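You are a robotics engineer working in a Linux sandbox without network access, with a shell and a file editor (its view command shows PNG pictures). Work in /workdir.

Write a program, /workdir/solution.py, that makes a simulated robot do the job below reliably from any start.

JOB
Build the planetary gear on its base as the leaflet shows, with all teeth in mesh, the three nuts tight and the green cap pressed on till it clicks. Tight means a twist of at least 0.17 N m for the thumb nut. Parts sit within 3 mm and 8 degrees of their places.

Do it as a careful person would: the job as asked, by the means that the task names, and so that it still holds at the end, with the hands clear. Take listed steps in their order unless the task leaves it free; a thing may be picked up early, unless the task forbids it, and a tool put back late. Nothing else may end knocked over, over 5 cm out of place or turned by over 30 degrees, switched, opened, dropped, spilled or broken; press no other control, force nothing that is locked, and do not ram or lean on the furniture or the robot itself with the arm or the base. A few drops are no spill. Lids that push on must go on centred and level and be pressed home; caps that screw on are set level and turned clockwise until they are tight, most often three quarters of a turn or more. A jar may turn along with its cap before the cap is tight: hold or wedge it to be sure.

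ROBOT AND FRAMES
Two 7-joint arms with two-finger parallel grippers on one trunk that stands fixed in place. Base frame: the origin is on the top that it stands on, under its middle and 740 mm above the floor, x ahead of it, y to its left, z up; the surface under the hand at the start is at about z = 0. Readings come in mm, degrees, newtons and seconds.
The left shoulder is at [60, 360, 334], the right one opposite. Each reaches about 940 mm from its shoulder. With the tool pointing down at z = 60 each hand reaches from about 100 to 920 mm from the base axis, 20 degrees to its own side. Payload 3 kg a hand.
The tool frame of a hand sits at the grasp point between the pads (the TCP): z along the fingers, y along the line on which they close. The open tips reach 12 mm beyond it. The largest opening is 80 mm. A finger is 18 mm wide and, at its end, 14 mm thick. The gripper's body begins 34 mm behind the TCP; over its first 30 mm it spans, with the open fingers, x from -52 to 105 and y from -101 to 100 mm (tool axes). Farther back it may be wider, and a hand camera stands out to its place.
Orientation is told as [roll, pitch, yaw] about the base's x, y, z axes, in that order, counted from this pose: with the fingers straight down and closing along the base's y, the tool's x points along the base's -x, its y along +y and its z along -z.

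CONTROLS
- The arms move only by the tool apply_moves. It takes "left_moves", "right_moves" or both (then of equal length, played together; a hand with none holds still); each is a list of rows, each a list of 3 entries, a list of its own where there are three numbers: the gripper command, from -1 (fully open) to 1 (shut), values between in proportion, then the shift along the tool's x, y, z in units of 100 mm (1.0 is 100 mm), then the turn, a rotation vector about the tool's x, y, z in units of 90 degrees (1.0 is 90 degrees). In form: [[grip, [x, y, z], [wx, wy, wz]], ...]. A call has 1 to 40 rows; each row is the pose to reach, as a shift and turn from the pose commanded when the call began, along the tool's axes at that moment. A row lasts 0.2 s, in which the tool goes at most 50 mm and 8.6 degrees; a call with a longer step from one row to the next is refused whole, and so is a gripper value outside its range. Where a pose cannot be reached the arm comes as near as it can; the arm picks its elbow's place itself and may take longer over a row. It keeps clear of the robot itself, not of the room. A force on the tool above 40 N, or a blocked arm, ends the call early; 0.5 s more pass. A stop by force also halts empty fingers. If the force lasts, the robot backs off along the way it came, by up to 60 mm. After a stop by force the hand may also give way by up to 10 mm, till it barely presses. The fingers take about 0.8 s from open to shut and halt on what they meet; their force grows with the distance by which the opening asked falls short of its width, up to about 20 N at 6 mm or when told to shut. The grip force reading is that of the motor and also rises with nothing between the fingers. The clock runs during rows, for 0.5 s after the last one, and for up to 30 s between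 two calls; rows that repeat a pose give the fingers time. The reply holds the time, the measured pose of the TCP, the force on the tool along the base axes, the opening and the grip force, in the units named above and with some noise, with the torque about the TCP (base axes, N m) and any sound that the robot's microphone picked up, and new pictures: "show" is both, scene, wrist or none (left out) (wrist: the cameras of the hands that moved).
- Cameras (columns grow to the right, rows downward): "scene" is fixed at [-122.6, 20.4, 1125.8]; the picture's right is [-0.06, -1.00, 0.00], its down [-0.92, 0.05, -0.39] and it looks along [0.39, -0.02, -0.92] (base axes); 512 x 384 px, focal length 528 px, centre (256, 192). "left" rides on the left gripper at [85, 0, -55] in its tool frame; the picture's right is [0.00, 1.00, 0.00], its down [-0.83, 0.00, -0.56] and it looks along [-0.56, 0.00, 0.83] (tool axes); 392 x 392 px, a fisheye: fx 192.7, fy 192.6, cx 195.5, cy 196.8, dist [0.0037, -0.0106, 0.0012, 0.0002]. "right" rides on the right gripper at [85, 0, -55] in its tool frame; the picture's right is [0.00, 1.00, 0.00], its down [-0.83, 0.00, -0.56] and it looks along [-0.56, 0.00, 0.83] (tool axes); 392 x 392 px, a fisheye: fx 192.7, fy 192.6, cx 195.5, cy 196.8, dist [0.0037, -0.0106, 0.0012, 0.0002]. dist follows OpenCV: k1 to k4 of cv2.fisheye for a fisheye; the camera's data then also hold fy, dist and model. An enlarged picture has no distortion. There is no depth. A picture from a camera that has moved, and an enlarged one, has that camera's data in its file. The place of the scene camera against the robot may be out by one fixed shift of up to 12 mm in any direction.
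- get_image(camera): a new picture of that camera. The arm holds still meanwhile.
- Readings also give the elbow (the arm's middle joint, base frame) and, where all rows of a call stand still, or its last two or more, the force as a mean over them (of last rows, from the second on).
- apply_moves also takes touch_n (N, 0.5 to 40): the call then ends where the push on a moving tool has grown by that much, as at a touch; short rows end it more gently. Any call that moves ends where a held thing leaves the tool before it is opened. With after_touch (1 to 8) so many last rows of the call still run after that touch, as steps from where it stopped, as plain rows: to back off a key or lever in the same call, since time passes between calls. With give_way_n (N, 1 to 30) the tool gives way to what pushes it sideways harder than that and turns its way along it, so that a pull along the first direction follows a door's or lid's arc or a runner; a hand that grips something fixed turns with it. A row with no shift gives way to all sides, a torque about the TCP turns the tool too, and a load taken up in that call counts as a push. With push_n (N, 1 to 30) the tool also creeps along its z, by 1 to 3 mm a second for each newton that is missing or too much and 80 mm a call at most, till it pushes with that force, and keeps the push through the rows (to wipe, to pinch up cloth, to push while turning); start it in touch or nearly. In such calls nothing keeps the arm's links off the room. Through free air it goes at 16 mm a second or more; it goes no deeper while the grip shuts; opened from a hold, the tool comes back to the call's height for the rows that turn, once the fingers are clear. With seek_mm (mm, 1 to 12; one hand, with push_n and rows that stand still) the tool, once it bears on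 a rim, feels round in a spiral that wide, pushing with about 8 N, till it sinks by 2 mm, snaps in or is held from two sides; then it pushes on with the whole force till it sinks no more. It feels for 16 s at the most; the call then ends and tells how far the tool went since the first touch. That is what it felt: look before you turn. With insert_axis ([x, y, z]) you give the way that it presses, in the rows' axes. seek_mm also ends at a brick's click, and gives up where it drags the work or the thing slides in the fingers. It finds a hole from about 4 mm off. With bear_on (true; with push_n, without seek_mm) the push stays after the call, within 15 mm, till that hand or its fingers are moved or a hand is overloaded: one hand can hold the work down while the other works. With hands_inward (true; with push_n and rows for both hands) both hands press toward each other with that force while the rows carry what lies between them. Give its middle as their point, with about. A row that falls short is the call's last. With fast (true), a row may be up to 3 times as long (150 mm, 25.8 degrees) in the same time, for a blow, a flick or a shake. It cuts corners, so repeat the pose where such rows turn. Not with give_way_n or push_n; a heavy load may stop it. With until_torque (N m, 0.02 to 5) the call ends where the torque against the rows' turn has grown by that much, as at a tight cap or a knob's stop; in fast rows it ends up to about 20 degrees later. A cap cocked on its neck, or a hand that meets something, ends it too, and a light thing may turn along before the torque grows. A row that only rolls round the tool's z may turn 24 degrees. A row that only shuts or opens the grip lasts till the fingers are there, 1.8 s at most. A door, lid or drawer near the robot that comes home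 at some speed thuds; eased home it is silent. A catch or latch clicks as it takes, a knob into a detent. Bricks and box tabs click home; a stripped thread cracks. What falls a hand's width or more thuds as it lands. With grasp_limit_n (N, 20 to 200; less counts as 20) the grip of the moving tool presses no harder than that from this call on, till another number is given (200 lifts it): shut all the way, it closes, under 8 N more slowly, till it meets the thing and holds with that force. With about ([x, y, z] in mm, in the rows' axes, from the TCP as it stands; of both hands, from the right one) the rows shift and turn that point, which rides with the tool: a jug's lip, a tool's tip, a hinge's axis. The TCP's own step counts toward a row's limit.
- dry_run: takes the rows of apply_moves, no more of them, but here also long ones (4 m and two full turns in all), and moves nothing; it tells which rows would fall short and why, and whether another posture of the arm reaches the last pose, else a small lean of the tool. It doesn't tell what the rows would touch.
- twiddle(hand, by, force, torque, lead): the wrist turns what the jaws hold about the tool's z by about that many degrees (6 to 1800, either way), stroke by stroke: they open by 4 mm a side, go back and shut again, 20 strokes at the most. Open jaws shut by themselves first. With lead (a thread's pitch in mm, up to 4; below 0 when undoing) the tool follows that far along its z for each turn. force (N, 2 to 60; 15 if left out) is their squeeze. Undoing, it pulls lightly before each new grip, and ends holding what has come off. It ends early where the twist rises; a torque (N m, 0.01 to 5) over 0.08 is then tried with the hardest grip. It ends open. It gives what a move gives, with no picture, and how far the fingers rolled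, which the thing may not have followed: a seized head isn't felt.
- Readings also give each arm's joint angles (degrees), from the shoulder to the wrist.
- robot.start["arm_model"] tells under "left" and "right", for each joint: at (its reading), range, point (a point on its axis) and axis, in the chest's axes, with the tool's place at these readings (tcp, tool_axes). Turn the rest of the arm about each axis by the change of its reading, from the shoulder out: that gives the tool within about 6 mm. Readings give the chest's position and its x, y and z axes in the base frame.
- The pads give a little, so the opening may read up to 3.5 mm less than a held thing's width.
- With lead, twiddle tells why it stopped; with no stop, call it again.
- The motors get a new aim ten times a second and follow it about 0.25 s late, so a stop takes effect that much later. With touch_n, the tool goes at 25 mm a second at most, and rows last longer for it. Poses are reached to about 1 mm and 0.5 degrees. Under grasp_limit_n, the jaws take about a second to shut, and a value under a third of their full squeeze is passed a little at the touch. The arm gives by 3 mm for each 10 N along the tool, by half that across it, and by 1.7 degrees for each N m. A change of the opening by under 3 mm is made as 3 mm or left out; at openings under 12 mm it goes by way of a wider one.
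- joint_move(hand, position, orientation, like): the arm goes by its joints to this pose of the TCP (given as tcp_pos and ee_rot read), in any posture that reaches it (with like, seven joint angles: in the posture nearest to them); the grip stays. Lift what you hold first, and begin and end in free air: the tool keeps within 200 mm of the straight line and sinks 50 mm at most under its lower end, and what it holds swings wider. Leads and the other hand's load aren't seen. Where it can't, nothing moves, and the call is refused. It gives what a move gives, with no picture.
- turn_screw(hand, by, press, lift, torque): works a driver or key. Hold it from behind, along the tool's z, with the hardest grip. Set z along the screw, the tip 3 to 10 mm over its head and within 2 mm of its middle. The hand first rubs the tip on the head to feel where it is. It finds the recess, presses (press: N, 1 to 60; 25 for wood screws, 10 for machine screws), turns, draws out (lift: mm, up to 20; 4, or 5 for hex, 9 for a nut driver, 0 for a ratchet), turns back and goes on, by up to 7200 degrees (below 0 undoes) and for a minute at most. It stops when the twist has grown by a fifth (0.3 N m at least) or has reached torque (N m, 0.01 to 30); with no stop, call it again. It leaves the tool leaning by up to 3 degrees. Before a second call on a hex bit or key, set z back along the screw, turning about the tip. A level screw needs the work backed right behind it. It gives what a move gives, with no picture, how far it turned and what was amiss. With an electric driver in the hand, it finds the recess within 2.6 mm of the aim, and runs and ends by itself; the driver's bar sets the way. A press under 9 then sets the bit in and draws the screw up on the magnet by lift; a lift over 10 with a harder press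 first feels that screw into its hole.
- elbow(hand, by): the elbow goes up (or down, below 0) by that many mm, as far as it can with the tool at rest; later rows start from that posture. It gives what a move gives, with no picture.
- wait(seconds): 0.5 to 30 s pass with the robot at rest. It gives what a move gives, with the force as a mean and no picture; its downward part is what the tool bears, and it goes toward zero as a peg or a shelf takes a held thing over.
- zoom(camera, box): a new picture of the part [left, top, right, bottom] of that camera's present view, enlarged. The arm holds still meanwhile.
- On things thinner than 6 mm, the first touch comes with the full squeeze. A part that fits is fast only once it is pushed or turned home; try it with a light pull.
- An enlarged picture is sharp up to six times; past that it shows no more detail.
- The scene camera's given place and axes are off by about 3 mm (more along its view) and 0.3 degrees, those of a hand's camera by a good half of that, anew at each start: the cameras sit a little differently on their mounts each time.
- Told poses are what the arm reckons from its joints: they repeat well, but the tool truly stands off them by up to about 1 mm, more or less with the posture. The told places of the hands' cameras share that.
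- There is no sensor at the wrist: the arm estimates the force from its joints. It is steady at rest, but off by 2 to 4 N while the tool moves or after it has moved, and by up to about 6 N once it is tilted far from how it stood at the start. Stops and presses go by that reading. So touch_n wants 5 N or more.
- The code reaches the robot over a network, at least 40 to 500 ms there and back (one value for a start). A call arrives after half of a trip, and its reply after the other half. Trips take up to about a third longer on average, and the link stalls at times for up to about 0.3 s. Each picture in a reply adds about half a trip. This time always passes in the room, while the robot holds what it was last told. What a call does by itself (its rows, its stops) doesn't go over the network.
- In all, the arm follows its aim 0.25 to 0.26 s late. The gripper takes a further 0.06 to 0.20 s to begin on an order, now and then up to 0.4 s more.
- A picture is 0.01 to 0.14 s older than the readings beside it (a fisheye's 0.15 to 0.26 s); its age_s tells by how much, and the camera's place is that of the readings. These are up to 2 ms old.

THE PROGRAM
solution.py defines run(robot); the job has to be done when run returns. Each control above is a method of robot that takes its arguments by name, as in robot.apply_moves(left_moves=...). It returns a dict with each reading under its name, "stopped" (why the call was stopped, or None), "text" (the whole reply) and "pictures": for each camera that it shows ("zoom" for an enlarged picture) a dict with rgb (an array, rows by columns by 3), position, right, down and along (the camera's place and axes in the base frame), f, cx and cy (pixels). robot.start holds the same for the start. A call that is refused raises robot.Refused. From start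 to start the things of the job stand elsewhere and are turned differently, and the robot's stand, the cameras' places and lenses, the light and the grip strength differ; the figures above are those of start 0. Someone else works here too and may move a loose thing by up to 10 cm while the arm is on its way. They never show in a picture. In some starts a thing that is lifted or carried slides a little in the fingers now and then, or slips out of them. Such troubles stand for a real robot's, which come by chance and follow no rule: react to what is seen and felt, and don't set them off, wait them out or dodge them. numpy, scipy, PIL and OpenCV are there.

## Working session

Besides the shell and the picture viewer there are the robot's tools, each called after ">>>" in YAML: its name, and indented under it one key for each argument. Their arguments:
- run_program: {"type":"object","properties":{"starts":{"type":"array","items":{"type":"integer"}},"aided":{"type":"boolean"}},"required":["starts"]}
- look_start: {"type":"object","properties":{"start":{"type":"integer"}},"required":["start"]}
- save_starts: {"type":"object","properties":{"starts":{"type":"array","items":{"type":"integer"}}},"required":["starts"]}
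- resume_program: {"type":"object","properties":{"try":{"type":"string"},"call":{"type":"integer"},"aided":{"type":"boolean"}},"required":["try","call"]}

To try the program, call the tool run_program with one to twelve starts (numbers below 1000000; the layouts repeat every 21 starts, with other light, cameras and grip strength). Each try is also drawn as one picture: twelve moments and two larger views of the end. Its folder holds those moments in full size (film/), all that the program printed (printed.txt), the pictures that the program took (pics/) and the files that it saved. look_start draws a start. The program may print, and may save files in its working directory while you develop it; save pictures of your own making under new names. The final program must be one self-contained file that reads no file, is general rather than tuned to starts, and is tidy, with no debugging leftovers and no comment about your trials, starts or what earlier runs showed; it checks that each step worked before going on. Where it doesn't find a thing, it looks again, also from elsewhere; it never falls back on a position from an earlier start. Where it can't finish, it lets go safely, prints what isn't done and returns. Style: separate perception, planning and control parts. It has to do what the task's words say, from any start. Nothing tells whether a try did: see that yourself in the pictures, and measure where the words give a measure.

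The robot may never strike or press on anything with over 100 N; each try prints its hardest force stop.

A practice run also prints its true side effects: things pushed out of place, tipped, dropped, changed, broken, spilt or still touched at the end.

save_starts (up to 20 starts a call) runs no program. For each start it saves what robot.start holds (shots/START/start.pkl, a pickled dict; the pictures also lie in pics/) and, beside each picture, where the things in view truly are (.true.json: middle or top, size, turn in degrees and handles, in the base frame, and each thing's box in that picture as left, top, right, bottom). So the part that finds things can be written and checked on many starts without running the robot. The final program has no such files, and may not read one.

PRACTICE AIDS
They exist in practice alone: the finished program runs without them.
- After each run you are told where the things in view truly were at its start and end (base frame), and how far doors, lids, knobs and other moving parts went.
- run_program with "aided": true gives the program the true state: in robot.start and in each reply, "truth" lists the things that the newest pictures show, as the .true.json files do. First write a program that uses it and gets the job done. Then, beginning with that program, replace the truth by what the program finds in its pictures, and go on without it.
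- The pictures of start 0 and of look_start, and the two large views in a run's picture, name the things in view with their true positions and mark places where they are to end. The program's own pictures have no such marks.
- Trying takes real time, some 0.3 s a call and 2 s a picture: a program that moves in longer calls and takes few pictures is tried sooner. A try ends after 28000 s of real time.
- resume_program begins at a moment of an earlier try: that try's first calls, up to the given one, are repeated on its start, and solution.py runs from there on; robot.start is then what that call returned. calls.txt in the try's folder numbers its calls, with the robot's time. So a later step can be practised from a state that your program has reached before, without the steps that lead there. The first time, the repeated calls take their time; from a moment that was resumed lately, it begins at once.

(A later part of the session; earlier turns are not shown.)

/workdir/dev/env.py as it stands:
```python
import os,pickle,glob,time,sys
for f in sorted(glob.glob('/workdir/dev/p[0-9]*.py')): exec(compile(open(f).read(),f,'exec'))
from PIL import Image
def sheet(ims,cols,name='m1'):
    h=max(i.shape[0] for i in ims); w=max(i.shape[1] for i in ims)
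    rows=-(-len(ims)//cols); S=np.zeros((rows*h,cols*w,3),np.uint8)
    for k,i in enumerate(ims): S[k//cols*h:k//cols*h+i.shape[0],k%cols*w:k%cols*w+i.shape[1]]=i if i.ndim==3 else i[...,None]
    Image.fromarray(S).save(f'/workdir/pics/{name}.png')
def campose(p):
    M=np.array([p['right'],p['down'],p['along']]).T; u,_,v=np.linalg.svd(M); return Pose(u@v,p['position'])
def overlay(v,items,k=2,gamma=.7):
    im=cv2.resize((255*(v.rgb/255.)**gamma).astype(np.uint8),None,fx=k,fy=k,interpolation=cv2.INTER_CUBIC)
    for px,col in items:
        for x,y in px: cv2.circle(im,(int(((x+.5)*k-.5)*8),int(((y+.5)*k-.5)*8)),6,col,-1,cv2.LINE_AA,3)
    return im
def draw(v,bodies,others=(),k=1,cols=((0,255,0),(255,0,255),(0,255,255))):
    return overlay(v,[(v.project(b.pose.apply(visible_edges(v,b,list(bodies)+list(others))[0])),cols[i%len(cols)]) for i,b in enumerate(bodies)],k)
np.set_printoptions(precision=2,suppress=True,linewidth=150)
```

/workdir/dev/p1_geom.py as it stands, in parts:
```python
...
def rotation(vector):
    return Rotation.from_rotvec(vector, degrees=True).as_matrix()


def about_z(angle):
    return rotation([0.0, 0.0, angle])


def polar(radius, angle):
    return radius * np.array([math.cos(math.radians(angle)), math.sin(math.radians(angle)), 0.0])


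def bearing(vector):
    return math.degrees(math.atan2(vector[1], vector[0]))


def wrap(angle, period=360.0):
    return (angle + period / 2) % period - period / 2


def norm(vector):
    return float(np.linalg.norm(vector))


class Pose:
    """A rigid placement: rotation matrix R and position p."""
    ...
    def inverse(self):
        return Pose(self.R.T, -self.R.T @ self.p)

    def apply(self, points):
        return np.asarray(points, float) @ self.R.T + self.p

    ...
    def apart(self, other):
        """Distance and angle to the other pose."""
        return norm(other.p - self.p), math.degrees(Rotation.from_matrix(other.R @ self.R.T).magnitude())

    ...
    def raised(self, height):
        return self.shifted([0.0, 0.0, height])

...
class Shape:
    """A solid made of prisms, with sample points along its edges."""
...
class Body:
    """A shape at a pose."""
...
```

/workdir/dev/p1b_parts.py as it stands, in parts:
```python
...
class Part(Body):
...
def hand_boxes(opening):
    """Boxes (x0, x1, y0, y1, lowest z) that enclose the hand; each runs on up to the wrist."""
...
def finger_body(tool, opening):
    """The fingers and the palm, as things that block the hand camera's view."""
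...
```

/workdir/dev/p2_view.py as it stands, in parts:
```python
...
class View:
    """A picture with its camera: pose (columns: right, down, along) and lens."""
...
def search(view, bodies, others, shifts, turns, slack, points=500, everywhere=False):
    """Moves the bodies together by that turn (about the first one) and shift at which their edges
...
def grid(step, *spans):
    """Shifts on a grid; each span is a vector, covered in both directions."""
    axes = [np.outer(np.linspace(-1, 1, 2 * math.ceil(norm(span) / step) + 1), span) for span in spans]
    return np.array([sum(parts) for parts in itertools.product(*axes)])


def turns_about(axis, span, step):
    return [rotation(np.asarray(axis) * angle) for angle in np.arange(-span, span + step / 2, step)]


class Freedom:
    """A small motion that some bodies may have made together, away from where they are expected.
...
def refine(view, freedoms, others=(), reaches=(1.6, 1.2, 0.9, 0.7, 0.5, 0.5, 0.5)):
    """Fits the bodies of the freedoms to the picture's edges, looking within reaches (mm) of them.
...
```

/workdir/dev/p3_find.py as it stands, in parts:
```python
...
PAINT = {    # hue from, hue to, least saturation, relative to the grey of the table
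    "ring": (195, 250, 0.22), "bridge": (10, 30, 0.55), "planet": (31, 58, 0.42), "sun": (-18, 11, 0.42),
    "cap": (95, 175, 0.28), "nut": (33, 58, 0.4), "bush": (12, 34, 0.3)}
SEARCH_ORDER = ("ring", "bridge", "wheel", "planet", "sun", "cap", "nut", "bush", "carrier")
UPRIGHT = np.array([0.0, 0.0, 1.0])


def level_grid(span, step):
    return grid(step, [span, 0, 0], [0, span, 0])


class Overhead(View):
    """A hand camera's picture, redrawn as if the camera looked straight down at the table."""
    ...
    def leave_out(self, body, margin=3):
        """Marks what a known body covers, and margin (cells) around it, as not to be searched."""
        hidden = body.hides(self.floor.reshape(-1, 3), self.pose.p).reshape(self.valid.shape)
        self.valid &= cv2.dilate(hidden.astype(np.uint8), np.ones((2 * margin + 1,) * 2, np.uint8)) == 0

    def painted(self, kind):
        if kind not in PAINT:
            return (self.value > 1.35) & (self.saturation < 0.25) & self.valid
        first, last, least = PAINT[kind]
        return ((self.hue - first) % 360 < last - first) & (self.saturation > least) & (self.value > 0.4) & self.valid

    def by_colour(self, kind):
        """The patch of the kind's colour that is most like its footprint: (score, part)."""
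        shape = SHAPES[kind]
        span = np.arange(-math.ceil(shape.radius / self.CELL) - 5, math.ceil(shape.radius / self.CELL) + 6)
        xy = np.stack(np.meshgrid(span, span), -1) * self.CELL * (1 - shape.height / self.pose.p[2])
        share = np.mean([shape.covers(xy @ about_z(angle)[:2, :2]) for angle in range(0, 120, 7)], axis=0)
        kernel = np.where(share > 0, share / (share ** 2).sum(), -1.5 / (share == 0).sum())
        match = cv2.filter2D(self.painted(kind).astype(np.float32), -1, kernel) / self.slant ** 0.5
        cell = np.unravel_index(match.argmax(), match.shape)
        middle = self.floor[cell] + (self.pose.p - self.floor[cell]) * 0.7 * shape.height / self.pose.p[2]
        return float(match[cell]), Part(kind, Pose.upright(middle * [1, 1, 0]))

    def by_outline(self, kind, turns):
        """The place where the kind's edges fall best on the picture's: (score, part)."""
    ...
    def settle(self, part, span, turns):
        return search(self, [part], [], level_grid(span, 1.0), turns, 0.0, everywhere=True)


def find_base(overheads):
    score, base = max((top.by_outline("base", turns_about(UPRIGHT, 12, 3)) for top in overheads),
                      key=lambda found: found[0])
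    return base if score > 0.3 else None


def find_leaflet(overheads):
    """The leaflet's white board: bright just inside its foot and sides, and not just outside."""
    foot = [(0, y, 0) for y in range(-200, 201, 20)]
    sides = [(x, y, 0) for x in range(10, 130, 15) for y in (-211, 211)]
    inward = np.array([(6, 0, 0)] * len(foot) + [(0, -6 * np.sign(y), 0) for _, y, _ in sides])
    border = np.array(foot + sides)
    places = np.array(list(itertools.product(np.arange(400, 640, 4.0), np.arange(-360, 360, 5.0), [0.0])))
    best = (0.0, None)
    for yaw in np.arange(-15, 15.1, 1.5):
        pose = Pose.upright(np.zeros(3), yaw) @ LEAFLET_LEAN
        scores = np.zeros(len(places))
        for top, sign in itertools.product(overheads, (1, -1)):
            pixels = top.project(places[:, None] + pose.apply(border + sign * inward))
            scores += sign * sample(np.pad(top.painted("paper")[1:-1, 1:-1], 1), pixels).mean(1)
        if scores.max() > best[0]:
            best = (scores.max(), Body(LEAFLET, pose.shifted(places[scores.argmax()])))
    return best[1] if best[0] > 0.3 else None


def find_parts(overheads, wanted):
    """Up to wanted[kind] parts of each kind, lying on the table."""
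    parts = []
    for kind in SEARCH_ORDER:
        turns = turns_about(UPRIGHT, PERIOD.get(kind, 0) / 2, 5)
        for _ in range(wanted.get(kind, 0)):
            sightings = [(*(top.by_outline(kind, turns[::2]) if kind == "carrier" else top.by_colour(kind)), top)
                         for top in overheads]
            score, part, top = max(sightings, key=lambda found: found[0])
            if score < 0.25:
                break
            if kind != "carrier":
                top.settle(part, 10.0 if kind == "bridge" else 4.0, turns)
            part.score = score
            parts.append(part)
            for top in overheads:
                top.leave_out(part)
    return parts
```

```bash
cd /workdir/dev; python3 - <<'E'
s=open('p3_find.py').read()
s=s.replace('''        if kind not in PAINT:
            return (self.value > 1.35) & (self.saturation < 0.25) & self.valid
        first, last, least = PAINT[kind]
        return ((self.hue - first) % 360 < last - first) & (self.saturation > least) & (self.value > 0.4) & self.valid
''','''        """Where the picture has the kind's colour; the wheel and the leaflet are white."""
        if kind not in PAINT:
            return (self.value > 1.35) & (self.saturation < 0.25)
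        first, last, least = PAINT[kind]
        return ((self.hue - first) % 360 < last - first) & (self.saturation > least) & (self.value > 0.4)
''')
s=s.replace('''        kernel = np.where(share > 0, share / (share ** 2).sum(), -1.5 / (share == 0).sum())
        match = cv2.filter2D(self.painted(kind).astype(np.float32), -1, kernel) / self.slant ** 0.5
''','''        painted = self.painted(kind).astype(np.float32)
        match = (cv2.filter2D(painted * self.valid, -1, share / (share ** 2).sum())
                 - cv2.filter2D(painted, -1, (share == 0) / (share == 0).sum())) / self.slant ** 0.5
''')
s=s.replace('''np.pad(top.painted("paper")[1:-1, 1:-1], 1)''','''np.pad((top.painted("leaflet") & top.valid)[1:-1, 1:-1], 1)''')
s=s[:s.index('def find_parts')]+'''def find_parts(overheads, base, wanted):
    """Up to wanted[kind] parts of each kind, lying on the table around the base."""
    parts = []
    for top in overheads:
        top.valid &= np.abs(top.floor[..., 1] - base.pose.p[1]) < TABLE_HALF_WIDTH
    for kind in SEARCH_ORDER:
        turns = turns_about(UPRIGHT, PERIOD.get(kind, 0) / 2, 5)
        if kind == "carrier":
            for top in overheads:
                top.leave_out(base, 1)
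        for _ in range(wanted[kind]):
            sightings = [(*(top.by_outline(kind, turns[::2]) if kind == "carrier" else top.by_colour(kind)), top)
                         for top in overheads]
            score, part, top = max(sightings, key=lambda found: found[0])
            if score < LEAST_SCORE.get(kind, 0.45):
                break
            if kind != "carrier":
                top.settle(part, 10.0 if kind == "bridge" else 4.0, turns)
            parts.append(part)
            for top in overheads:
                top.leave_out(part)
    return parts


# =============================================================================
# Perception: close looks
# =============================================================================

SUN_HEXAGON = Shape(SHAPES["sun"].prisms[-1:], 0.8)


def tell_hexagon(view, sun, others):
    """A sun's teeth repeat twice as often as the flats of its hexagon: picks the turn that fits those."""
    top = Body(SUN_HEXAGON, sun.pose)
    search(view, [top], others, level_grid(0.3, 0.3), [np.eye(3), rotation(30 * sun.pose.R[:, 2])], 0.0)
    sun.pose = Pose(top.pose.R, sun.pose.p)


def locate_loose(view, part, others):
    """Fits a part that lies flat, near where it is thought to be. Returns its support, 0 to 1."""
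    turns = {"planet": (15, 3), "sun": (15, 3), "carrier": (15, 3), "ring": (8, 1), "bridge": (8, 1)}
    search(view, [part], others, level_grid(12.0, 1.0), turns_about(UPRIGHT, *turns.get(part.kind, (0, 1))), 0.6)
    turn = 3.0 if part.kind in PERIOD else 0.0
    support = refine(view, [Freedom([part], [2, 2, 0.5, 0.2, 0.2, turn], part.pose)], others)[part]
    if part.kind == "sun":
        tell_hexagon(view, part, others)
    return support


def locate_gear(view, base, built, others, doubt):
    """Fits the base with what is built on it; doubt (mm) is how far off it may be. Returns the supports."""
    bodies = [base] + list(built)
    search(view, bodies, others, level_grid(doubt, 0.7), turns_about(UPRIGHT, 2.0 * (doubt > 4), 1.0), 0.4)
    whole = Freedom(bodies, [1.5, 1.5, 0.6, 0.15, 0.15, 0.6], base.pose.raised(40))
    each = [Freedom([part], play_of(part.kind), part.pose) for part in built]
    return refine(view, [whole] + each, others)


def play_of(kind):
    """How far a part in the gear may have shifted and turned since it was last seen."""
    turn = {"ring": 0.2, "bridge": 0.2, "carrier": 1.0, "planet": 2.0, "sun": 2.0}.get(kind, 0.0)
    return [0.3, 0.3, 0.15, 0.2, 0.2, turn]


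def locate_held(view, part, tool, others):
    """Fits the part in the fingers, where it may have slid or swung. Returns its support."""
    expected = part.pose
    twist = {"planet": 9, "sun": 3, "carrier": 4, "ring": 3, "bridge": 2}.get(part.kind, 0)
    twists = turns_about(UPRIGHT, twist, max(twist / 3, 0.1))
    along, across, down = tool.R.T
    search(view, [part], others, grid(0.5, 2.5 * along, 0.5 * across), twists, 0.3)
    support = refine(view, [Freedom([part], [1.0, 0.3, 0.4, 0.5, 0.5, twist], tool)], others)[part]
    if support > 0.75:
        return support
    still, part.pose = part.pose, expected
    swings = [swing @ turn for swing in turns_about(across, 15, 3) for turn in twists[::3]]
    search(view, [part], others, grid(1.0, 10 * along, 8 * down, 1.0 * across), swings, 0.6)
    slid = refine(view, [Freedom([part], [2.0, 0.5, 2.0, 1.5, 3.0, twist], tool)], others)[part]
    if slid < support + 0.1:
        part.pose = still
        return support
    return slid
'''
s=s.replace('''UPRIGHT = np.array([0.0, 0.0, 1.0])
''','''LEAST_SCORE = {"planet": 0.78, "carrier": 0.3}
TABLE_HALF_WIDTH = 595.0
UPRIGHT = np.array([0.0, 0.0, 1.0])
''')
open('p3_find.py','w').write(s)
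E
cat > p4_plan.py <<'E'


# =============================================================================
# Planning: the gear
# =============================================================================

class Slot:
    """A part's place in the gear, in the base's frame.
    entry: height above its seat at which the part first meets others; on: the slot that centres it;
    meshes: (slot, ratio) pairs that tell how far it must turn when those are turned."""

    def __init__(self, name, kind, height, entry, yaw=0.0, offset=(0, 0, 0), on=None, meshes=()):
        self.name, self.kind, self.entry, self.on, self.meshes = name, kind, entry, on, meshes
        self.pose = Pose.upright(offset, yaw).raised(height)


def leaflet_steps():
    """The leaflet's steps; each is a list of slots that may be filled in any order."""
    steps, sun = [[Slot("bush", "bush", PLATE_TOP, 14.0)]], None
    for stage, level in ((1, PLATE_TOP), (2, PLATE_TOP + STAGE_HEIGHT)):
        carrier = Slot(f"carrier {stage}", "carrier", level + 9, 5.0, 60, on=sun, meshes=[(sun, 1)] if sun else [])
        ring = Slot(f"ring {stage}", "ring", level, POST_TOP - level)
        planets = [Slot(f"planet {stage}{letter}", "planet", level + 14, 17.0, angle + 15, polar(PIN_CIRCLE, angle),
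                        carrier, [(carrier, -2)]) for letter, angle in zip("abc", (60, 180, 300))]
        sun = Slot(f"sun {stage}", "sun", level + 14, 10.0, on=carrier,
                   meshes=[(carrier, 2)] + [(planet, -1 / 3) for planet in planets])
        steps += [[carrier], [ring], planets, [sun]]
    bridge = Slot("bridge", "bridge", 62.0, POST_TOP - 62.0)
    nuts = [Slot(f"nut {letter}", "nut", 77.5, POST_TOP - 77.5, offset=polar(POST_CIRCLE, angle))
            for letter, angle in zip("abc", (0, 120, 240))]
    wheel = Slot("wheel", "wheel", 71.0, 5.0, on=sun)
    return steps + [[bridge], nuts, [wheel], [Slot("cap", "cap", 91.0, 8.0, on=wheel)]]


class Table:
    """What is known of the things on the table."""

    BACKLASH = 2.0

    def __init__(self, shoulders):
        self.columns = [Body(COLUMN, Pose.upright(p * [1, 1, 0])) for p in [*shoulders, np.zeros(3)]]
        self.base = self.leaflet = None
        self.loose, self.built = [], {}

    def things(self, but=None):
        """All that the hands must keep off."""
        known = [self.base, self.leaflet, *self.loose, *self.built.values()]
        return [body for body in known if body is not None and body is not but]

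    def wanted(self):
        """How many parts of each kind are not built in yet."""
        return {kind: count - sum(slot.kind == kind for slot in self.built) for kind, count in COUNT.items()}

    def turn_of(self, slot):
        """How far the slot's part is turned from where the leaflet has it."""
        return wrap(self.built[slot].pose.yaw - self.base.pose.yaw - slot.pose.yaw, PERIOD.get(slot.kind, 1e-9))

    def goal(self, slot):
        """Where the slot's part must go, given how the parts that it sits on and meshes with really lie."""
        pose = self.base.pose @ slot.pose
        position = pose.p
        if slot.on:
            support = self.built[slot.on].pose.p
            position = support + about_z(self.turn_of(slot.on)) @ (position - (self.base.pose @ slot.on.pose).p)
        turn = sum(ratio * self.turn_of(other) for other, ratio in slot.meshes)
        return Pose.upright(position, pose.yaw + turn - np.clip(turn, -self.BACKLASH, self.BACKLASH))

    def level(self):
        """Sets the gear upright again at its known heights, keeping where its parts lie on the base."""
        fitted = self.base.pose
        self.base.pose = Pose.upright(fitted.raised(40).p * [1, 1, 0], fitted.yaw)
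        for slot, part in self.built.items():
            local = fitted.inverse() @ part.pose
            part.pose = self.base.pose @ Pose.upright([*local.p[:2], slot.pose.p[2]], local.yaw)


# =============================================================================
# Planning: grips and routes
# =============================================================================

ROUND_GRIPS = {    # width, height of the finger tips above the part's foot
    "bush": (28.0, 2.2), "planet": (18.0, 12.5), "sun": (23.7, 12.0), "nut": (24.2, 5.0), "wheel": (51.8, 17.5),
    "cap": (21.2, 9.5)}
GRIP_ROOM, RELEASE_ROOM = 15.0, 7.0    # how much wider than a part the fingers open


class Grip:
    """The tool's pose in a part's frame, and the width of what the fingers hold."""

    def __init__(self, place, yaw, width, tips, lean=0.0):
        turn = about_z(yaw) @ rotation([0, lean, 0]) @ DOWN
        lowest_corner = turn @ [-9.0 * (lean > 0), 0, TIP]
        self.pose, self.width, self.lean = Pose(turn, place + tips * UPRIGHT - lowest_corner), width, lean

    def opening(self, room):
        return min(80.0, self.width + room)


def building_grips(kind):
    """Upright grips by which a part can be put into the gear."""
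    if kind == "carrier":    # across two of its pins
        return [Grip(polar(PIN_CIRCLE / 2, a), a + flip, 70.4, 11.0) for a in (60, 180, 300) for flip in (0, 180)]
    if kind == "ring":       # by its wall, between the lugs
        return [Grip(polar(59.2, a), a + flip, 13.5, 15.0)
                for a in range(5, 360, 10) if 20 < a % 120 < 100 for flip in (90, 270)]
    if kind == "bridge":     # across an arm, near the middle
        return [Grip(polar(34.0, a), a + flip, 16.1, 9.0) for a in (0, 120, 240) for flip in (0, 180)]
    if kind == "sun":        # by two flats of its hexagon
        return [Grip(np.zeros(3), a, 14.8, 20.7) for a in range(30, 360, 60)]
    return [Grip(np.zeros(3), a, *ROUND_GRIPS[kind]) for a in range(0, 360, 10)]


def leaning_grips(part, shoulder):
    """Grips that lean toward the arm's own foot, for a part too near it for an upright hand."""
    if part.kind not in ROUND_GRIPS:
        return []
    outward = bearing(part.pose.p - shoulder) - part.pose.yaw
    return [Grip(np.zeros(3), outward + aside, *ROUND_GRIPS[part.kind], lean)
            for lean in (12, 20, 28, 36, 44, 52, 58) for aside in (0, -15, 15, -30, 30)]


def surface_of(bodies):
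    return np.vstack([body.surface for body in bodies] + [np.zeros((0, 3))])


def load_box(part, tool):
    local = tool.inverse().apply(part.surface)
    return np.r_[local[:, 0].min(), local[:, 0].max(), local[:, 1].min(), local[:, 1].max(), local[:, 2].max() + 12]


def clearance(tool, boxes, points, upward=1.0):
    """Least gap from the hand's boxes to the points and the table; gaps along the tool count upward times."""
    corners = np.vstack([boxes[:, [i, j, 4]] for i in (0, 1) for j in (2, 3)])
    least = upward * tool.apply(corners)[:, 2].min()
    local = (points - tool.p) @ tool.R
    x, y, z = local[(np.abs(local[:, :2]).max(1, initial=0) < 190) & (local[:, 2] < boxes[:, 4].max() + 30)].T[..., None]
    gaps = np.max([boxes[:, 0] - x, x - boxes[:, 1], boxes[:, 2] - y, y - boxes[:, 3], upward * (z - boxes[:, 4])], 0)
    return float(gaps.min(initial=least))


class Reach:
    """Where an arm works well, in polar terms around its shoulder."""

    def __init__(self, shoulder):
        self.shoulder = shoulder * [1, 1, 0]

    def split(self, tool):
        """Distance and bearing from the shoulder, height, the wrist's turn, and the tool's lean (3 numbers)."""
        offset, upright = tool.p - self.shoulder, Pose(tool.R @ DOWN, tool.p)
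        wrist = wrap(upright.yaw - bearing(offset) - 45) + 45
        lean = Rotation.from_matrix(about_z(-upright.yaw) @ upright.R).as_rotvec(degrees=True)
        return np.r_[norm(offset[:2]), bearing(offset), offset[2], wrist, lean]

    def join(self, terms):
        distance, heading, height, wrist = terms[:4]
        return Pose(about_z(heading + wrist) @ rotation(terms[4:]) @ DOWN,
                    self.shoulder + polar(distance, heading) + height * UPRIGHT)

    def strain(self, tool):
        """How awkward the pose is for the arm; infinite where it is out of reach."""
        distance, _, _, wrist, _, lean, _ = self.split(tool)
        spare = lean - np.interp(distance, [110, 140, 180, 230, 275, 330], [57, 48, 30, 15, 0, -18])
        if spare < 0 or distance > 740 or not -100 < wrist < 185:
            return math.inf
        return (max(0.0, 18 - spare) / 5 + max(0.0, distance - 520) / 50 + ((wrist - 15) / 110) ** 2
                + max(0.0, lean) / 8)

    def route(self, start, goal, boxes, points):
        """Legs from start to goal: up, round the shoulder as low as is safe, and down."""
        distance, angle = start.apart(goal)
        terms = np.linspace(self.split(start), self.split(goal), 2 + int(max(distance / 20, angle / 8)))
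        heights = []
        for row in terms:
            tool = self.join(row)
            while clearance(tool, boxes, points) < 14 and tool.p[2] < 330:
                tool = tool.raised(4.0)
            heights.append(tool.p[2])
        heights = np.max([np.pad(heights, 1, "edge")[k:k + len(heights)] for k in range(3)], axis=0)
        terms[:, 2] = np.minimum(np.maximum.accumulate(heights), np.maximum.accumulate(heights[::-1])[::-1])
        across = [self.join(row) for row in terms]
        return [[across[0]], across[1:], [goal]]


class Plan:
    """Take part with grip, by the arm on side, and put it at goal: into slot, or else down on the table."""

    def __init__(self, cost, side, part, grip, goal, slot=None):
        self.cost, self.side, self.part, self.grip, self.goal, self.slot = cost, side, part, grip, goal, slot
        self.grasp, self.release = part.pose @ grip.pose, goal @ grip.pose


class Planner:
    """Finds ways to fill slots, the easiest first."""

    def __init__(self, table, reaches):
        self.table, self.reaches = table, reaches

    def effort(self, side, tool, opening, points, least):
        """Cost of having the hand there: the arm's strain, and more the tighter the room is."""
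        strain = self.reaches[side].strain(tool)
        if strain == math.inf:
            return strain
        room = clearance(tool, hand_boxes(opening), points, upward=4.0)
        return strain + 25 / min(room, 20) if room >= least else math.inf

    def obstacles(self, around, but=None):
        points = surface_of(self.table.things(but) + self.table.columns)
        return points[np.linalg.norm(points[:, :2] - around[:2], axis=1) < 280]

    def pickups(self, side, part, grips, instead=None):
        points = self.obstacles(part.pose.p, but=instead or part)
        costs = [self.effort(side, part.pose @ grip.pose, grip.opening(GRIP_ROOM), points, 3.0) for grip in grips]
        return [(cost, grip) for cost, grip in zip(costs, grips) if cost < math.inf]

    def seatings(self, side, slots, grips):
        """For each grip, the (cost, goal, slot) at which the hand can let go of the part."""
        points = self.obstacles(self.table.base.pose.p)
        known, found = {}, {grip: [] for grip in grips}
        for slot in slots:
            goal = self.table.goal(slot)
            for turn, grip in itertools.product(range(0, 360, PERIOD.get(slot.kind, 10)), grips):
                turned = goal.turned(turn)
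                tool = turned @ grip.pose
                key = (slot, *np.round(np.r_[tool.p, 50 * tool.R[:, 0]], 1))
                if key not in known:
                    known[key] = self.effort(side, tool, grip.opening(RELEASE_ROOM), points, 4.0)
                if known[key] < math.inf:
                    found[grip].append((known[key], turned, slot))
        return found

    def direct(self, slots, parts, sides):
        """Plans that take one of the parts straight to one of the slots."""
        grips, plans = building_grips(slots[0].kind), []
        for side in sides:
            seatings = self.seatings(side, slots, grips)
            for part in parts:
                for cost, grip in self.pickups(side, part, grips):
                    options = [(more + abs(wrap(goal.yaw - part.pose.yaw)) / 200, goal, slot)
                               for more, goal, slot in seatings[grip]]
                    for more, goal, slot in sorted(options, key=lambda option: option[0])[:3]:
                        plans.append(Plan(cost + more, side, part, grip, goal, slot))
        return sorted(plans, key=lambda plan: plan.cost)

    def free_spots(self, part):
        """Places on the table with room for the part and the fingers around it."""
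        middle = self.table.base.pose.p[1]
        spots = np.array(list(itertools.product(np.arange(200, 580, 20.0), middle + np.arange(-520, 521, 20.0), [0.0])))
        points = surface_of(self.table.things(but=part) + self.table.columns)[::5, :2]
        room = part.shape.radius + 28
        return [spot for spot in spots if np.linalg.norm(points - spot[:2], axis=1).min() > room]

    def relays(self, slots, parts, sides):
        """Plans that set a part down where an arm can take it to one of the slots."""
        grips, plans = building_grips(slots[0].kind), []
        usable = {side: [grip for grip, seats in self.seatings(side, slots, grips).items() if seats]
                  for side in self.reaches}
        for part, side in itertools.product(parts, sides):
            shoulder = self.reaches[side].shoulder
            pickups = self.pickups(side, part, grips + leaning_grips(part, shoulder))
            pickups = sorted(pickups, key=lambda pickup: pickup[0])[:12]
            spots = [spot for spot in self.free_spots(part) if pickups and 310 < norm(spot - shoulder) < 640
                     and any(usable[taker] and 320 < norm(spot - reach.shoulder) < 620
                             for taker, reach in self.reaches.items())]
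            enough = len(plans) + 20
            for spot in sorted(spots, key=lambda spot: norm(spot - part.pose.p))[:60]:
                swing = bearing(spot - shoulder) - bearing(part.pose.p - shoulder)
                moved = Part(part.kind, Pose.upright(spot, part.pose.yaw + swing))
                onward = [cost for taker in self.reaches for cost, _ in self.pickups(taker, moved, usable[taker], part)]
                if onward:
                    down = {grip: cost for cost, grip in self.pickups(side, moved, [g for _, g in pickups], part)}
                    plans += [Plan(cost + (down[grip] + min(onward)) / 3, side, part, grip, moved.pose)
                              for cost, grip in pickups if grip in down]
                if len(plans) >= enough:
                    break
        return sorted(plans, key=lambda plan: plan.cost)
E
cat > t_plan.py <<'E'
exec(open('/workdir/dev/env.py').read())
sys.path.insert(0,'/workdir'); from truth import truth
NAMES={'bronze bush':'bush','planet carrier':'carrier','ring gear':'ring','planet gear':'planet','sun gear':'sun','top bridge':'bridge','white handwheel':'wheel','thumb nut':'nut','green cap':'cap'}
a=np.radians(34.235)
MOUNT=Pose(np.array([[0,1,0],[-np.cos(a),0,-np.sin(a)],[-np.sin(a),0,np.cos(a)]]).T,[85,0,-55])
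SH={'left':np.array([60,360,334.]),'right':np.array([60,-360,334.])}
for s in map(int,sys.argv[1:]):
    d=pickle.load(open(f'/workdir/runs/006_start{s}/shots.pkl','rb'))
    V=[View(d[k],campose(d[k])) for k in ('survey_left','survey_right') if k in d]
    T=Table(SH.values())
    tops=[Overhead(v,T.columns+[finger_body(v.pose@MOUNT.inverse(),80)]) for v in V]
    T.base=find_base(tops); T.leaflet=find_leaflet(tops)
    for top in tops: top.leave_out(T.leaflet,5)
    T.loose=find_parts(tops,T.base,T.wanted())
    print(s,T.base.pose.p,[(p.kind,p.pose.p[:2].round().tolist()) for p in T.loose])
    P=Planner(T,{k:Reach(v) for k,v in SH.items()})
    for step in leaflet_steps():
        for k in range(8):
            slots=[x for x in step if x not in T.built]
            if not slots: break
            parts=[p for p in T.loose if p.kind==slots[0].kind]
            t0=time.time()
            plans=P.direct(slots,parts,SH) or P.relays(slots,parts,SH)
            if not plans:
                print('NO PLAN',[x.name for x in slots],len(parts))
                for x in slots: T.built[x]=Part(x.kind,T.goal(x))
                break
            p=plans[0]; R=P.reaches[p.side]
            held=Part(p.part.kind,p.part.pose)
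            legs=R.route(p.grasp,p.release.raised(25 if p.slot else 0),np.vstack([hand_boxes(p.grip.width),load_box(p.part,p.grasp)]),surface_of(T.things(p.part)))
            print(p.slot.name if p.slot else '  relay',p.side,len(plans),round(p.cost,1),'lean',p.grip.lean,R.split(p.grasp)[:4].round(),R.split(p.release)[:4].round(),'z',[round(q.p[2]) for q in legs[1][::3]],round(time.time()-t0,1))
            p.part.pose=p.goal
            if p.slot: T.loose.remove(p.part); T.built[p.slot]=p.part
E
python3 t_plan.py 1 5 9 12
```

```text
1 [295.    -8.02   0.  ] [('ring', [248.0, -191.0]), ('ring', [203.0, 131.0]), ('bridge', [498.0, -335.0]), ('wheel', [549.0, 286.0]), ('planet', [169.0, 307.0]), ('planet', [293.0, -441.0]), ('planet', [206.0, -377.0]), ('planet', [316.0, 330.0]), ('planet', [338.0, -342.0]), ('planet', [339.0, 457.0]), ('sun', [387.0, -430.0]), ('sun', [378.0, 289.0]), ('cap', [434.0, 485.0]), ('nut', [377.0, 104.0]), ('nut', [488.0, 414.0]), ('nut', [494.0, -464.0]), ('bush', [459.0, 324.0]), ('carrier', [418.0, -186.0]), ('carrier', [390.0, 206.0])]
bush left 84 5.8 lean 0.0 [401.  -5.  14.   5.] [437. -57.  26.  57.] z [34, 34, 56, 56, 70, 95, 65] 0.2
carrier 1 right 16 3.7 lean 0.0 [380.  26.  23.   4.] [405.  56.  44.   4.] z [59, 60, 132, 133] 0.1
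ring 1 right 28 8.6 lean 0.0 [453.  74.  27. -94.] [372.  52.  39. -57.] z [131, 134, 133, 132] 0.2
planet 1c left 258 7.4 lean 0.0 [296.  19.  24. -19.] [473. -58.  50.  43.] z [45, 45, 69, 69, 69, 69, 69, 131, 129] 0.3
planet 1b right 171 8.4 lean 0.0 [279.   4.  24.  41.] [404.  61.  50. -16.] z [44, 44, 68, 69, 88, 87] 0.2
planet 1a right 84 9.4 lean 0.0 [736.  70.  24.  25.] [459.  57.  50.  38.] z [44, 64, 64, 64, 85, 84] 0.1
sun 1 right 45 3.5 lean 0.0 [335. -12.  33.  42.] [423.  56.  59. -26.] z [53, 68, 68, 68, 68, 72, 95, 96] 0.1
carrier 2 left 23 2.7 lean 0.0 [348. -24.  23. -28.] [419. -57.  69.  -3.] z [60, 62, 91, 134, 133] 0.1
ring 2 left 19 8.7 lean 0.0 [529. -74.  27. 119.] [448. -50.  64. -15.] z [131, 133, 134, 133, 133] 0.2
  relay right 66 6.8 lean 28 [244. -19.  27.  15.] [330. -15.  27.  15.] z [59, 59] 1.7
planet 2c right 87 5.1 lean 0.0 [332. -15.  24.  34.] [409.  52.  76.  -7.] z [44, 58, 58, 62, 73, 83, 106, 109] 0.2
  relay right 42 12.7 lean 52 [150.  -6.  27.   0.] [331. -12.  27.   0.] z [59, 59, 59, 59] 1.4
planet 2a right 84 5.3 lean 0.0 [327. -12.  24.  36.] [459.  57.  76. -12.] z [44, 58, 58, 59, 69, 78, 128, 131] 0.2
  relay left 20 15.8 lean 58 [126. -26.  26.  14.] [345.  -1.  26.  15.] z [58, 70, 70, 70] 1.1
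planet 2b left 87 5.3 lean 0.0 [340.  -1.  24.  31.] [418. -62.  76.  37.] z [68, 68, 68, 68, 78, 113, 113] 0.1
sun 2 left 30 3.7 lean 0.0 [326. -13.  33. -17.] [437. -57.  84.  27.] z [53, 56, 71, 85, 119, 121] 0.0
bridge right 12 4.0 lean 0.0 [416.  -0.  21.  50.] [389.  56.  83.   4.] z [61, 103, 143, 138, 138, 136, 136] 0.1
nut a left 192 3.3 lean 0.0 [431.   7.  17. -17.] [481. -50.  94.  40.] z [42, 43, 69, 69, 79, 93, 106, 128] 0.4
nut c right 105 3.4 lean 0.0 [446. -14.  17.  44.] [349.  55.  94. -15.] z [42, 42, 51, 64, 77, 90, 102, 127] 0.3
nut b left 18 4.4 lean 0.0 [408. -39.  17. -51.] [363. -57.  94. -13.] z [68, 103, 129] 0.2
wheel left 45 2.9 lean 0.0 [494.  -9.  30. -21.] [437. -57. 100.  27.] z [123, 134, 134, 134, 134, 147, 148] 0.2
cap left 87 5.0 lean 0.0 [394.  19.  22. -19.] [437. -57. 112.  47.] z [42, 43, 56, 69, 82, 95, 107, 120, 141] 0.1
5 [293.   -10.24   0.  ] [('ring', [229.0, -150.0]), ('ring', [197.0, 95.0]), ('bridge', [450.0, -347.0]), ('wheel', [522.0, 368.0]), ('planet', [175.0, -305.0]), ('planet', [222.0, -390.0]), ('planet', [303.0, -350.0]), ('planet', [174.0, 280.0]), ('planet', [342.0, 349.0]), ('planet', [153.0, 436.0]), ('sun', [415.0, -472.0]), ('sun', [301.0, 271.0]), ('cap', [307.0, 487.0]), ('nut', [404.0, 361.0]), ('nut', [407.0, -14.0]), ('nut', [585.0, -417.0]), ('bush', [485.0, 256.0]), ('carrier', [403.0, 201.0]), ('carrier', [405.0, -186.0])]
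bush left 36 6.0 lean 0.0 [437. -14.  14.  -6.] [437. -58.  26.  58.] z [95, 95, 95, 95, 97, 67] 0.2
carrier 1 right 16 3.7 lean 0.0 [374.  25.  23.  47.] [402.  56.  44.   4.] z [59, 68, 132, 133] 0.1
ring 1 right 18 7.9 lean 0.0 [514.  78.  27. -43.] [468.  61.  39. -56.] z [131, 132, 132] 0.2
planet 1c left 87 8.2 lean 0.0 [282.  -2.  24. -13.] [473. -58.  50.  43.] z [55, 55, 65, 65, 70, 128, 130] 0.3
planet 1a right 3 13.5 lean 0.0 [650.  80.  24.  65.] [456.  57.  50.  58.] z [44, 44, 52, 94, 97] 0.2
  relay right 86 7.1 lean 28 [240.   2.  27.  15.] [343.  22.  27.  15.] z [59, 59, 59] 1.9
planet 1b right 171 5.1 lean 0.0 [345.  22.  24.  48.] [401.  61.  50.   4.] z [44, 68, 88, 128, 88] 0.2
sun 1 right 27 3.6 lean 0.0 [372. -18.  33.  18.] [420.  56.  59. -26.] z [67, 67, 67, 67, 67, 67, 74, 96, 96] 0.1
carrier 2 left 24 2.7 lean 0.0 [395. -24.  23.  20.] [447. -56.  69.  56.] z [47, 62, 95, 134, 133] 0.1
ring 2 left 20 7.8 lean 0.0 [557. -78.  27.  23.] [444. -65.  64.  10.] z [134, 134, 134] 0.2
  relay right 71 11.1 lean 52 [169. -10.  27.   0.] [331. -23.  27.   0.] z [59, 59, 59] 2.0
planet 2c right 84 5.3 lean 0.0 [327. -23.  24.  45.] [406.  52.  76. -17.] z [44, 58, 60, 61, 71, 81, 91, 109] 0.2
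  relay right 47 14.2 lean 52 [131.  25.  27.   0.] [331. -23.  27.   0.] z [59, 59, 59, 59, 59] 1.7
planet 2a right 84 5.4 lean 0.0 [327. -23.  24.  50.] [456.  57.  76. -12.] z [44, 59, 60, 60, 65, 74, 83, 129, 131] 0.2
  relay left 20 15.8 lean 58 [126.  40.  26.  14.] [351.  22.  26.  15.] z [58, 62, 66, 78] 0.4
planet 2b left 87 5.2 lean 0.0 [345.  22.  25.  -9.] [419. -62.  76.  47.] z [45, 55, 56, 56, 64, 72, 81, 109, 112] 0.1
sun 2 right 15 6.6 lean 0.0 [675.  69.  33.  -9.] [420.  56.  84.  34.] z [53, 58, 73, 120, 120] 0.0
bridge right 12 4.1 lean 0.0 [373.  -3.  21.  63.] [386.  56.  83.   4.] z [50, 51, 91, 91, 118, 135, 136] 0.1
nut a left 168 3.3 lean 0.0 [344.   0.  17. -10.] [481. -50.  94.  40.] z [43, 43, 58, 73, 89, 104, 130] 0.4
nut c right 84 3.5 lean 0.0 [528.  -6.  17.  46.] [346.  56.  94. -16.] z [41, 42, 82, 82, 82, 87, 99, 127, 128] 0.3
NO PLAN ['nut b'] 1
wheel left 84 2.8 lean 0.0 [462.   1.  30. -11.] [437. -58. 100.  28.] z [58, 82, 155, 145, 145, 145, 145, 145] 0.2
cap left 87 8.4 lean 0.0 [277.  27.  22. -17.] [437. -58. 112.  48.] z [42, 44, 57, 71, 84, 97, 111, 124, 142] 0.1
9 [295.    95.01   0.  ] [('ring', [186.0, 207.0]), ('ring', [170.0, -138.0]), ('bridge', [475.0, -237.0]), ('wheel', [323.0, 352.0]), ('planet', [153.0, -269.0]), ('planet', [219.0, -270.0]), ('planet', [292.0, -319.0]), ('planet', [161.0, 428.0]), ('planet', [360.0, 472.0]), ('planet', [278.0, 429.0]), ('sun', [404.0, 352.0]), ('sun', [283.0, -395.0]), ('cap', [483.0, 582.0]), ('nut', [398.0, -415.0]), ('nut', [435.0, 269.0]), ('nut', [375.0, 530.0]), ('bush', [459.0, 364.0]), ('carrier', [366.0, 239.0])]
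bush left 57 5.8 lean 0.0 [399.   1.  14.  -1.] [354. -48.  26.  48.] z [39, 47, 69, 69, 96, 65] 0.2
carrier 1 left 6 5.3 lean 0.0 [314. -20.  23. -34.] [337. -48.  44. -12.] z [69, 97, 135] 0.1
ring 1 right 19 7.6 lean 0.0 [527.  80.  27.  65.] [461.  66.  39.  59.] z [132, 134, 132] 0.2
planet 1a left 231 5.8 lean 0.0 [320.  21.  24.  14.] [344. -43.  50.  48.] z [44, 67, 70, 70, 70, 86] 0.3
planet 1c left 144 7.8 lean 0.0 [650. -76.  24.  61.] [390. -49.  50.  34.] z [44, 67, 67, 67, 80, 86] 0.3
planet 1b left 84 8.9 lean 0.0 [718. -71.  24.  26.] [331. -53.  50.   8.] z [44, 44, 44, 51, 58, 130, 131] 0.2
sun 1 left 15 3.4 lean 0.0 [344.  -1.  33.   1.] [354. -48.  59.  18.] z [64, 64, 68, 94, 96] 0.1
NO PLAN ['carrier 2'] 0
ring 2 left 24 7.2 lean 0.0 [495. -71.  27.  11.] [375. -40.  64. -25.] z [60, 133, 134, 133, 133] 0.2
  relay left 71 8.0 lean 28 [227.  17.  27.  15.] [326.  13.  27.  15.] z [59, 59] 1.2
planet 2a left 87 5.1 lean 0.0 [329.  13.  25. -17.] [344. -43.  76.  38.] z [45, 47, 60, 74, 103, 108] 0.2
  relay right 47 14.1 lean 52 [134.  44.  27.   0.] [326.  42.  27.   0.] z [59, 59, 59, 59] 0.9
planet 2c right 171 5.5 lean 0.0 [322.  42.  24.  21.] [494.  59.  76.   6.] z [44, 56, 103, 110] 0.2
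  relay left 20 15.9 lean 58 [127.  35.  26.  14.] [329.  52.  26.  15.] z [58, 58, 58, 58] 0.4
planet 2b left 87 5.7 lean 0.0 [324.  52.  24.  -9.] [331. -53.  76.  48.] z [44, 55, 56, 56, 72, 72, 81, 109, 131] 0.1
  relay right 24 8.3 lean 28 [224.  -9.  27.  15.] [320.   6.  27.  15.] z [59, 59] 0.2
sun 2 right 15 4.1 lean 0.0 [322.   6.  33.  54.] [512.  63.  84.  27.] z [64, 64, 65, 71, 81, 91, 118, 121] 0.0
bridge right 17 4.0 lean 0.0 [409.  13.  21.  47.] [478.  63.  83.  -3.] z [50, 83, 123, 123, 123, 135, 136] 0.1
nut a left 345 3.2 lean 0.0 [386. -14.  17.   4.] [407. -41.  94.  31.] z [42, 70, 104, 130] 0.4
nut c right 171 3.4 lean 0.0 [342.  -9.  17.  49.] [438.  63.  94. -13.] z [42, 42, 51, 64, 77, 90, 102, 127] 0.3
nut b left 87 6.6 lean 0.0 [358.  28.  17. -18.] [282. -45.  94.  45.] z [43, 43, 56, 71, 85, 100, 127] 0.2
  relay left 24 6.3 lean 20 [259.  -2.  32.  30.] [317.  -5.  32.  30.] z [68] 0.5
wheel left 87 3.4 lean 0.0 [321.  -4.  30. -18.] [354. -48. 100.  18.] z [58, 64, 88, 133, 135] 0.2
cap left 87 5.0 lean 0.0 [478.  28.  22. -18.] [354. -48. 112.  48.] z [42, 43, 56, 69, 82, 95, 107, 120, 141] 0.1
12 [297.   191.81   0.  ] [('ring', [237.0, 376.0]), ('ring', [162.0, -25.0]), ('bridge', [526.0, -110.0]), ('wheel', [585.0, 513.0]), ('planet', [307.0, -181.0]), ('planet', [391.0, -148.0]), ('planet', [145.0, 504.0]), ('planet', [299.0, -35.0]), ('planet', [227.0, 508.0]), ('planet', [265.0, 639.0]), ('sun', [381.0, 484.0]), ('sun', [254.0, -294.0]), ('cap', [446.0, 677.0]), ('nut', [369.0, 334.0]), ('nut', [508.0, -235.0]), ('nut', [471.0, 537.0]), ('bush', [402.0, 560.0])]
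bush left 84 8.4 lean 0.0 [396.  30.  14. -10.] [291. -35.  26.  35.] z [42, 58, 58, 58, 70, 96, 65] 0.2
NO PLAN ['carrier 1'] 0
ring 1 left 13 8.2 lean 0.0 [442. -70.  27. -50.] [349. -34.  39. -81.] z [56, 64, 134, 133, 133] 0.2
planet 1c left 606 5.4 lean 0.0 [462. -59.  25.  24.] [324. -38.  50.  13.] z [45, 48, 81, 86] 0.3
planet 1b right 432 6.3 lean 0.0 [393.  33.  24.  32.] [587.  70.  50.  -5.] z [44, 45, 46, 70, 79, 131, 85] 0.2
planet 1a left 258 7.8 lean 0.0 [346.  54.  24.  -9.] [289. -28.  50.  43.] z [44, 44, 69, 69, 69, 69, 83, 85] 0.1
sun 1 left 30 6.1 lean 0.0 [344.  21.  33. -31.] [291. -35.  59.   5.] z [53, 53, 64, 88, 95, 96] 0.1
NO PLAN ['carrier 2'] 0
ring 2 right 7 13.3 lean 0.0 [698.  77.  27.  88.] [545.  65.  64. 110.] z [134, 134, 134, 134] 0.2
planet 2c left 171 6.9 lean 0.0 [595. -65.  24.  30.] [324. -38.  76.   3.] z [44, 46, 58, 71, 104, 108] 0.2
  relay left 48 8.2 lean 36 [223.  42.  27.  15.] [323.  36.  27.  15.] z [63, 63] 0.6
planet 2a left 84 8.2 lean 0.0 [323.  36.  24. -22.] [289. -28.  76.  43.] z [44, 47, 60, 74, 103, 108] 0.1
  relay left 20 10.8 lean 52 [171.  60.  27.  15.] [351. -62.  27.  15.] z [59, 59, 59, 59, 103, 135, 147, 151] 0.6
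planet 2b right 51 6.4 lean 0.0 [442.  69.  24.  29.] [587.  70.  76.  15.] z [105, 131, 131] 0.2
sun 2 left 15 9.2 lean 0.0 [682. -74.  33.  44.] [291. -35.  84.   5.] z [53, 53, 57, 66, 75, 84, 118, 121, 121] 0.1
bridge right 11 4.9 lean 0.0 [497.  27.  21.  18.] [567.  67.  83.  -7.] z [94, 163, 183, 138, 138, 136, 136] 0.2
nut a left 207 3.3 lean 0.0 [448.  23.  17. -13.] [354. -28.  94.  38.] z [42, 44, 60, 76, 93, 129, 130] 0.4
nut c right 123 3.5 lean 0.0 [465.  16.  17.  34.] [527.  68.  94. -18.] z [42, 43, 53, 66, 79, 93, 106, 128] 0.3
  relay left 23 4.6 lean 0.0 [310.  -5.  17.  25.] [482. -34.  17.  25.] z [53, 57, 61, 61, 41] 0.7
nut b right 21 8.0 lean 0.0 [603.  48.  17. -38.] [648.  72.  94. -22.] z [72, 118, 133, 131, 128] 0.2
wheel left 42 6.2 lean 0.0 [547.  16.  30.  34.] [291. -35. 100.  65.] z [246, 246, 203, 148, 148, 148, 145, 145] 0.3
cap left 87 7.5 lean 0.0 [500.  39.  22. -19.] [291. -35. 112.  45.] z [42, 43, 56, 69, 82, 95, 107, 120, 141] 0.1
```

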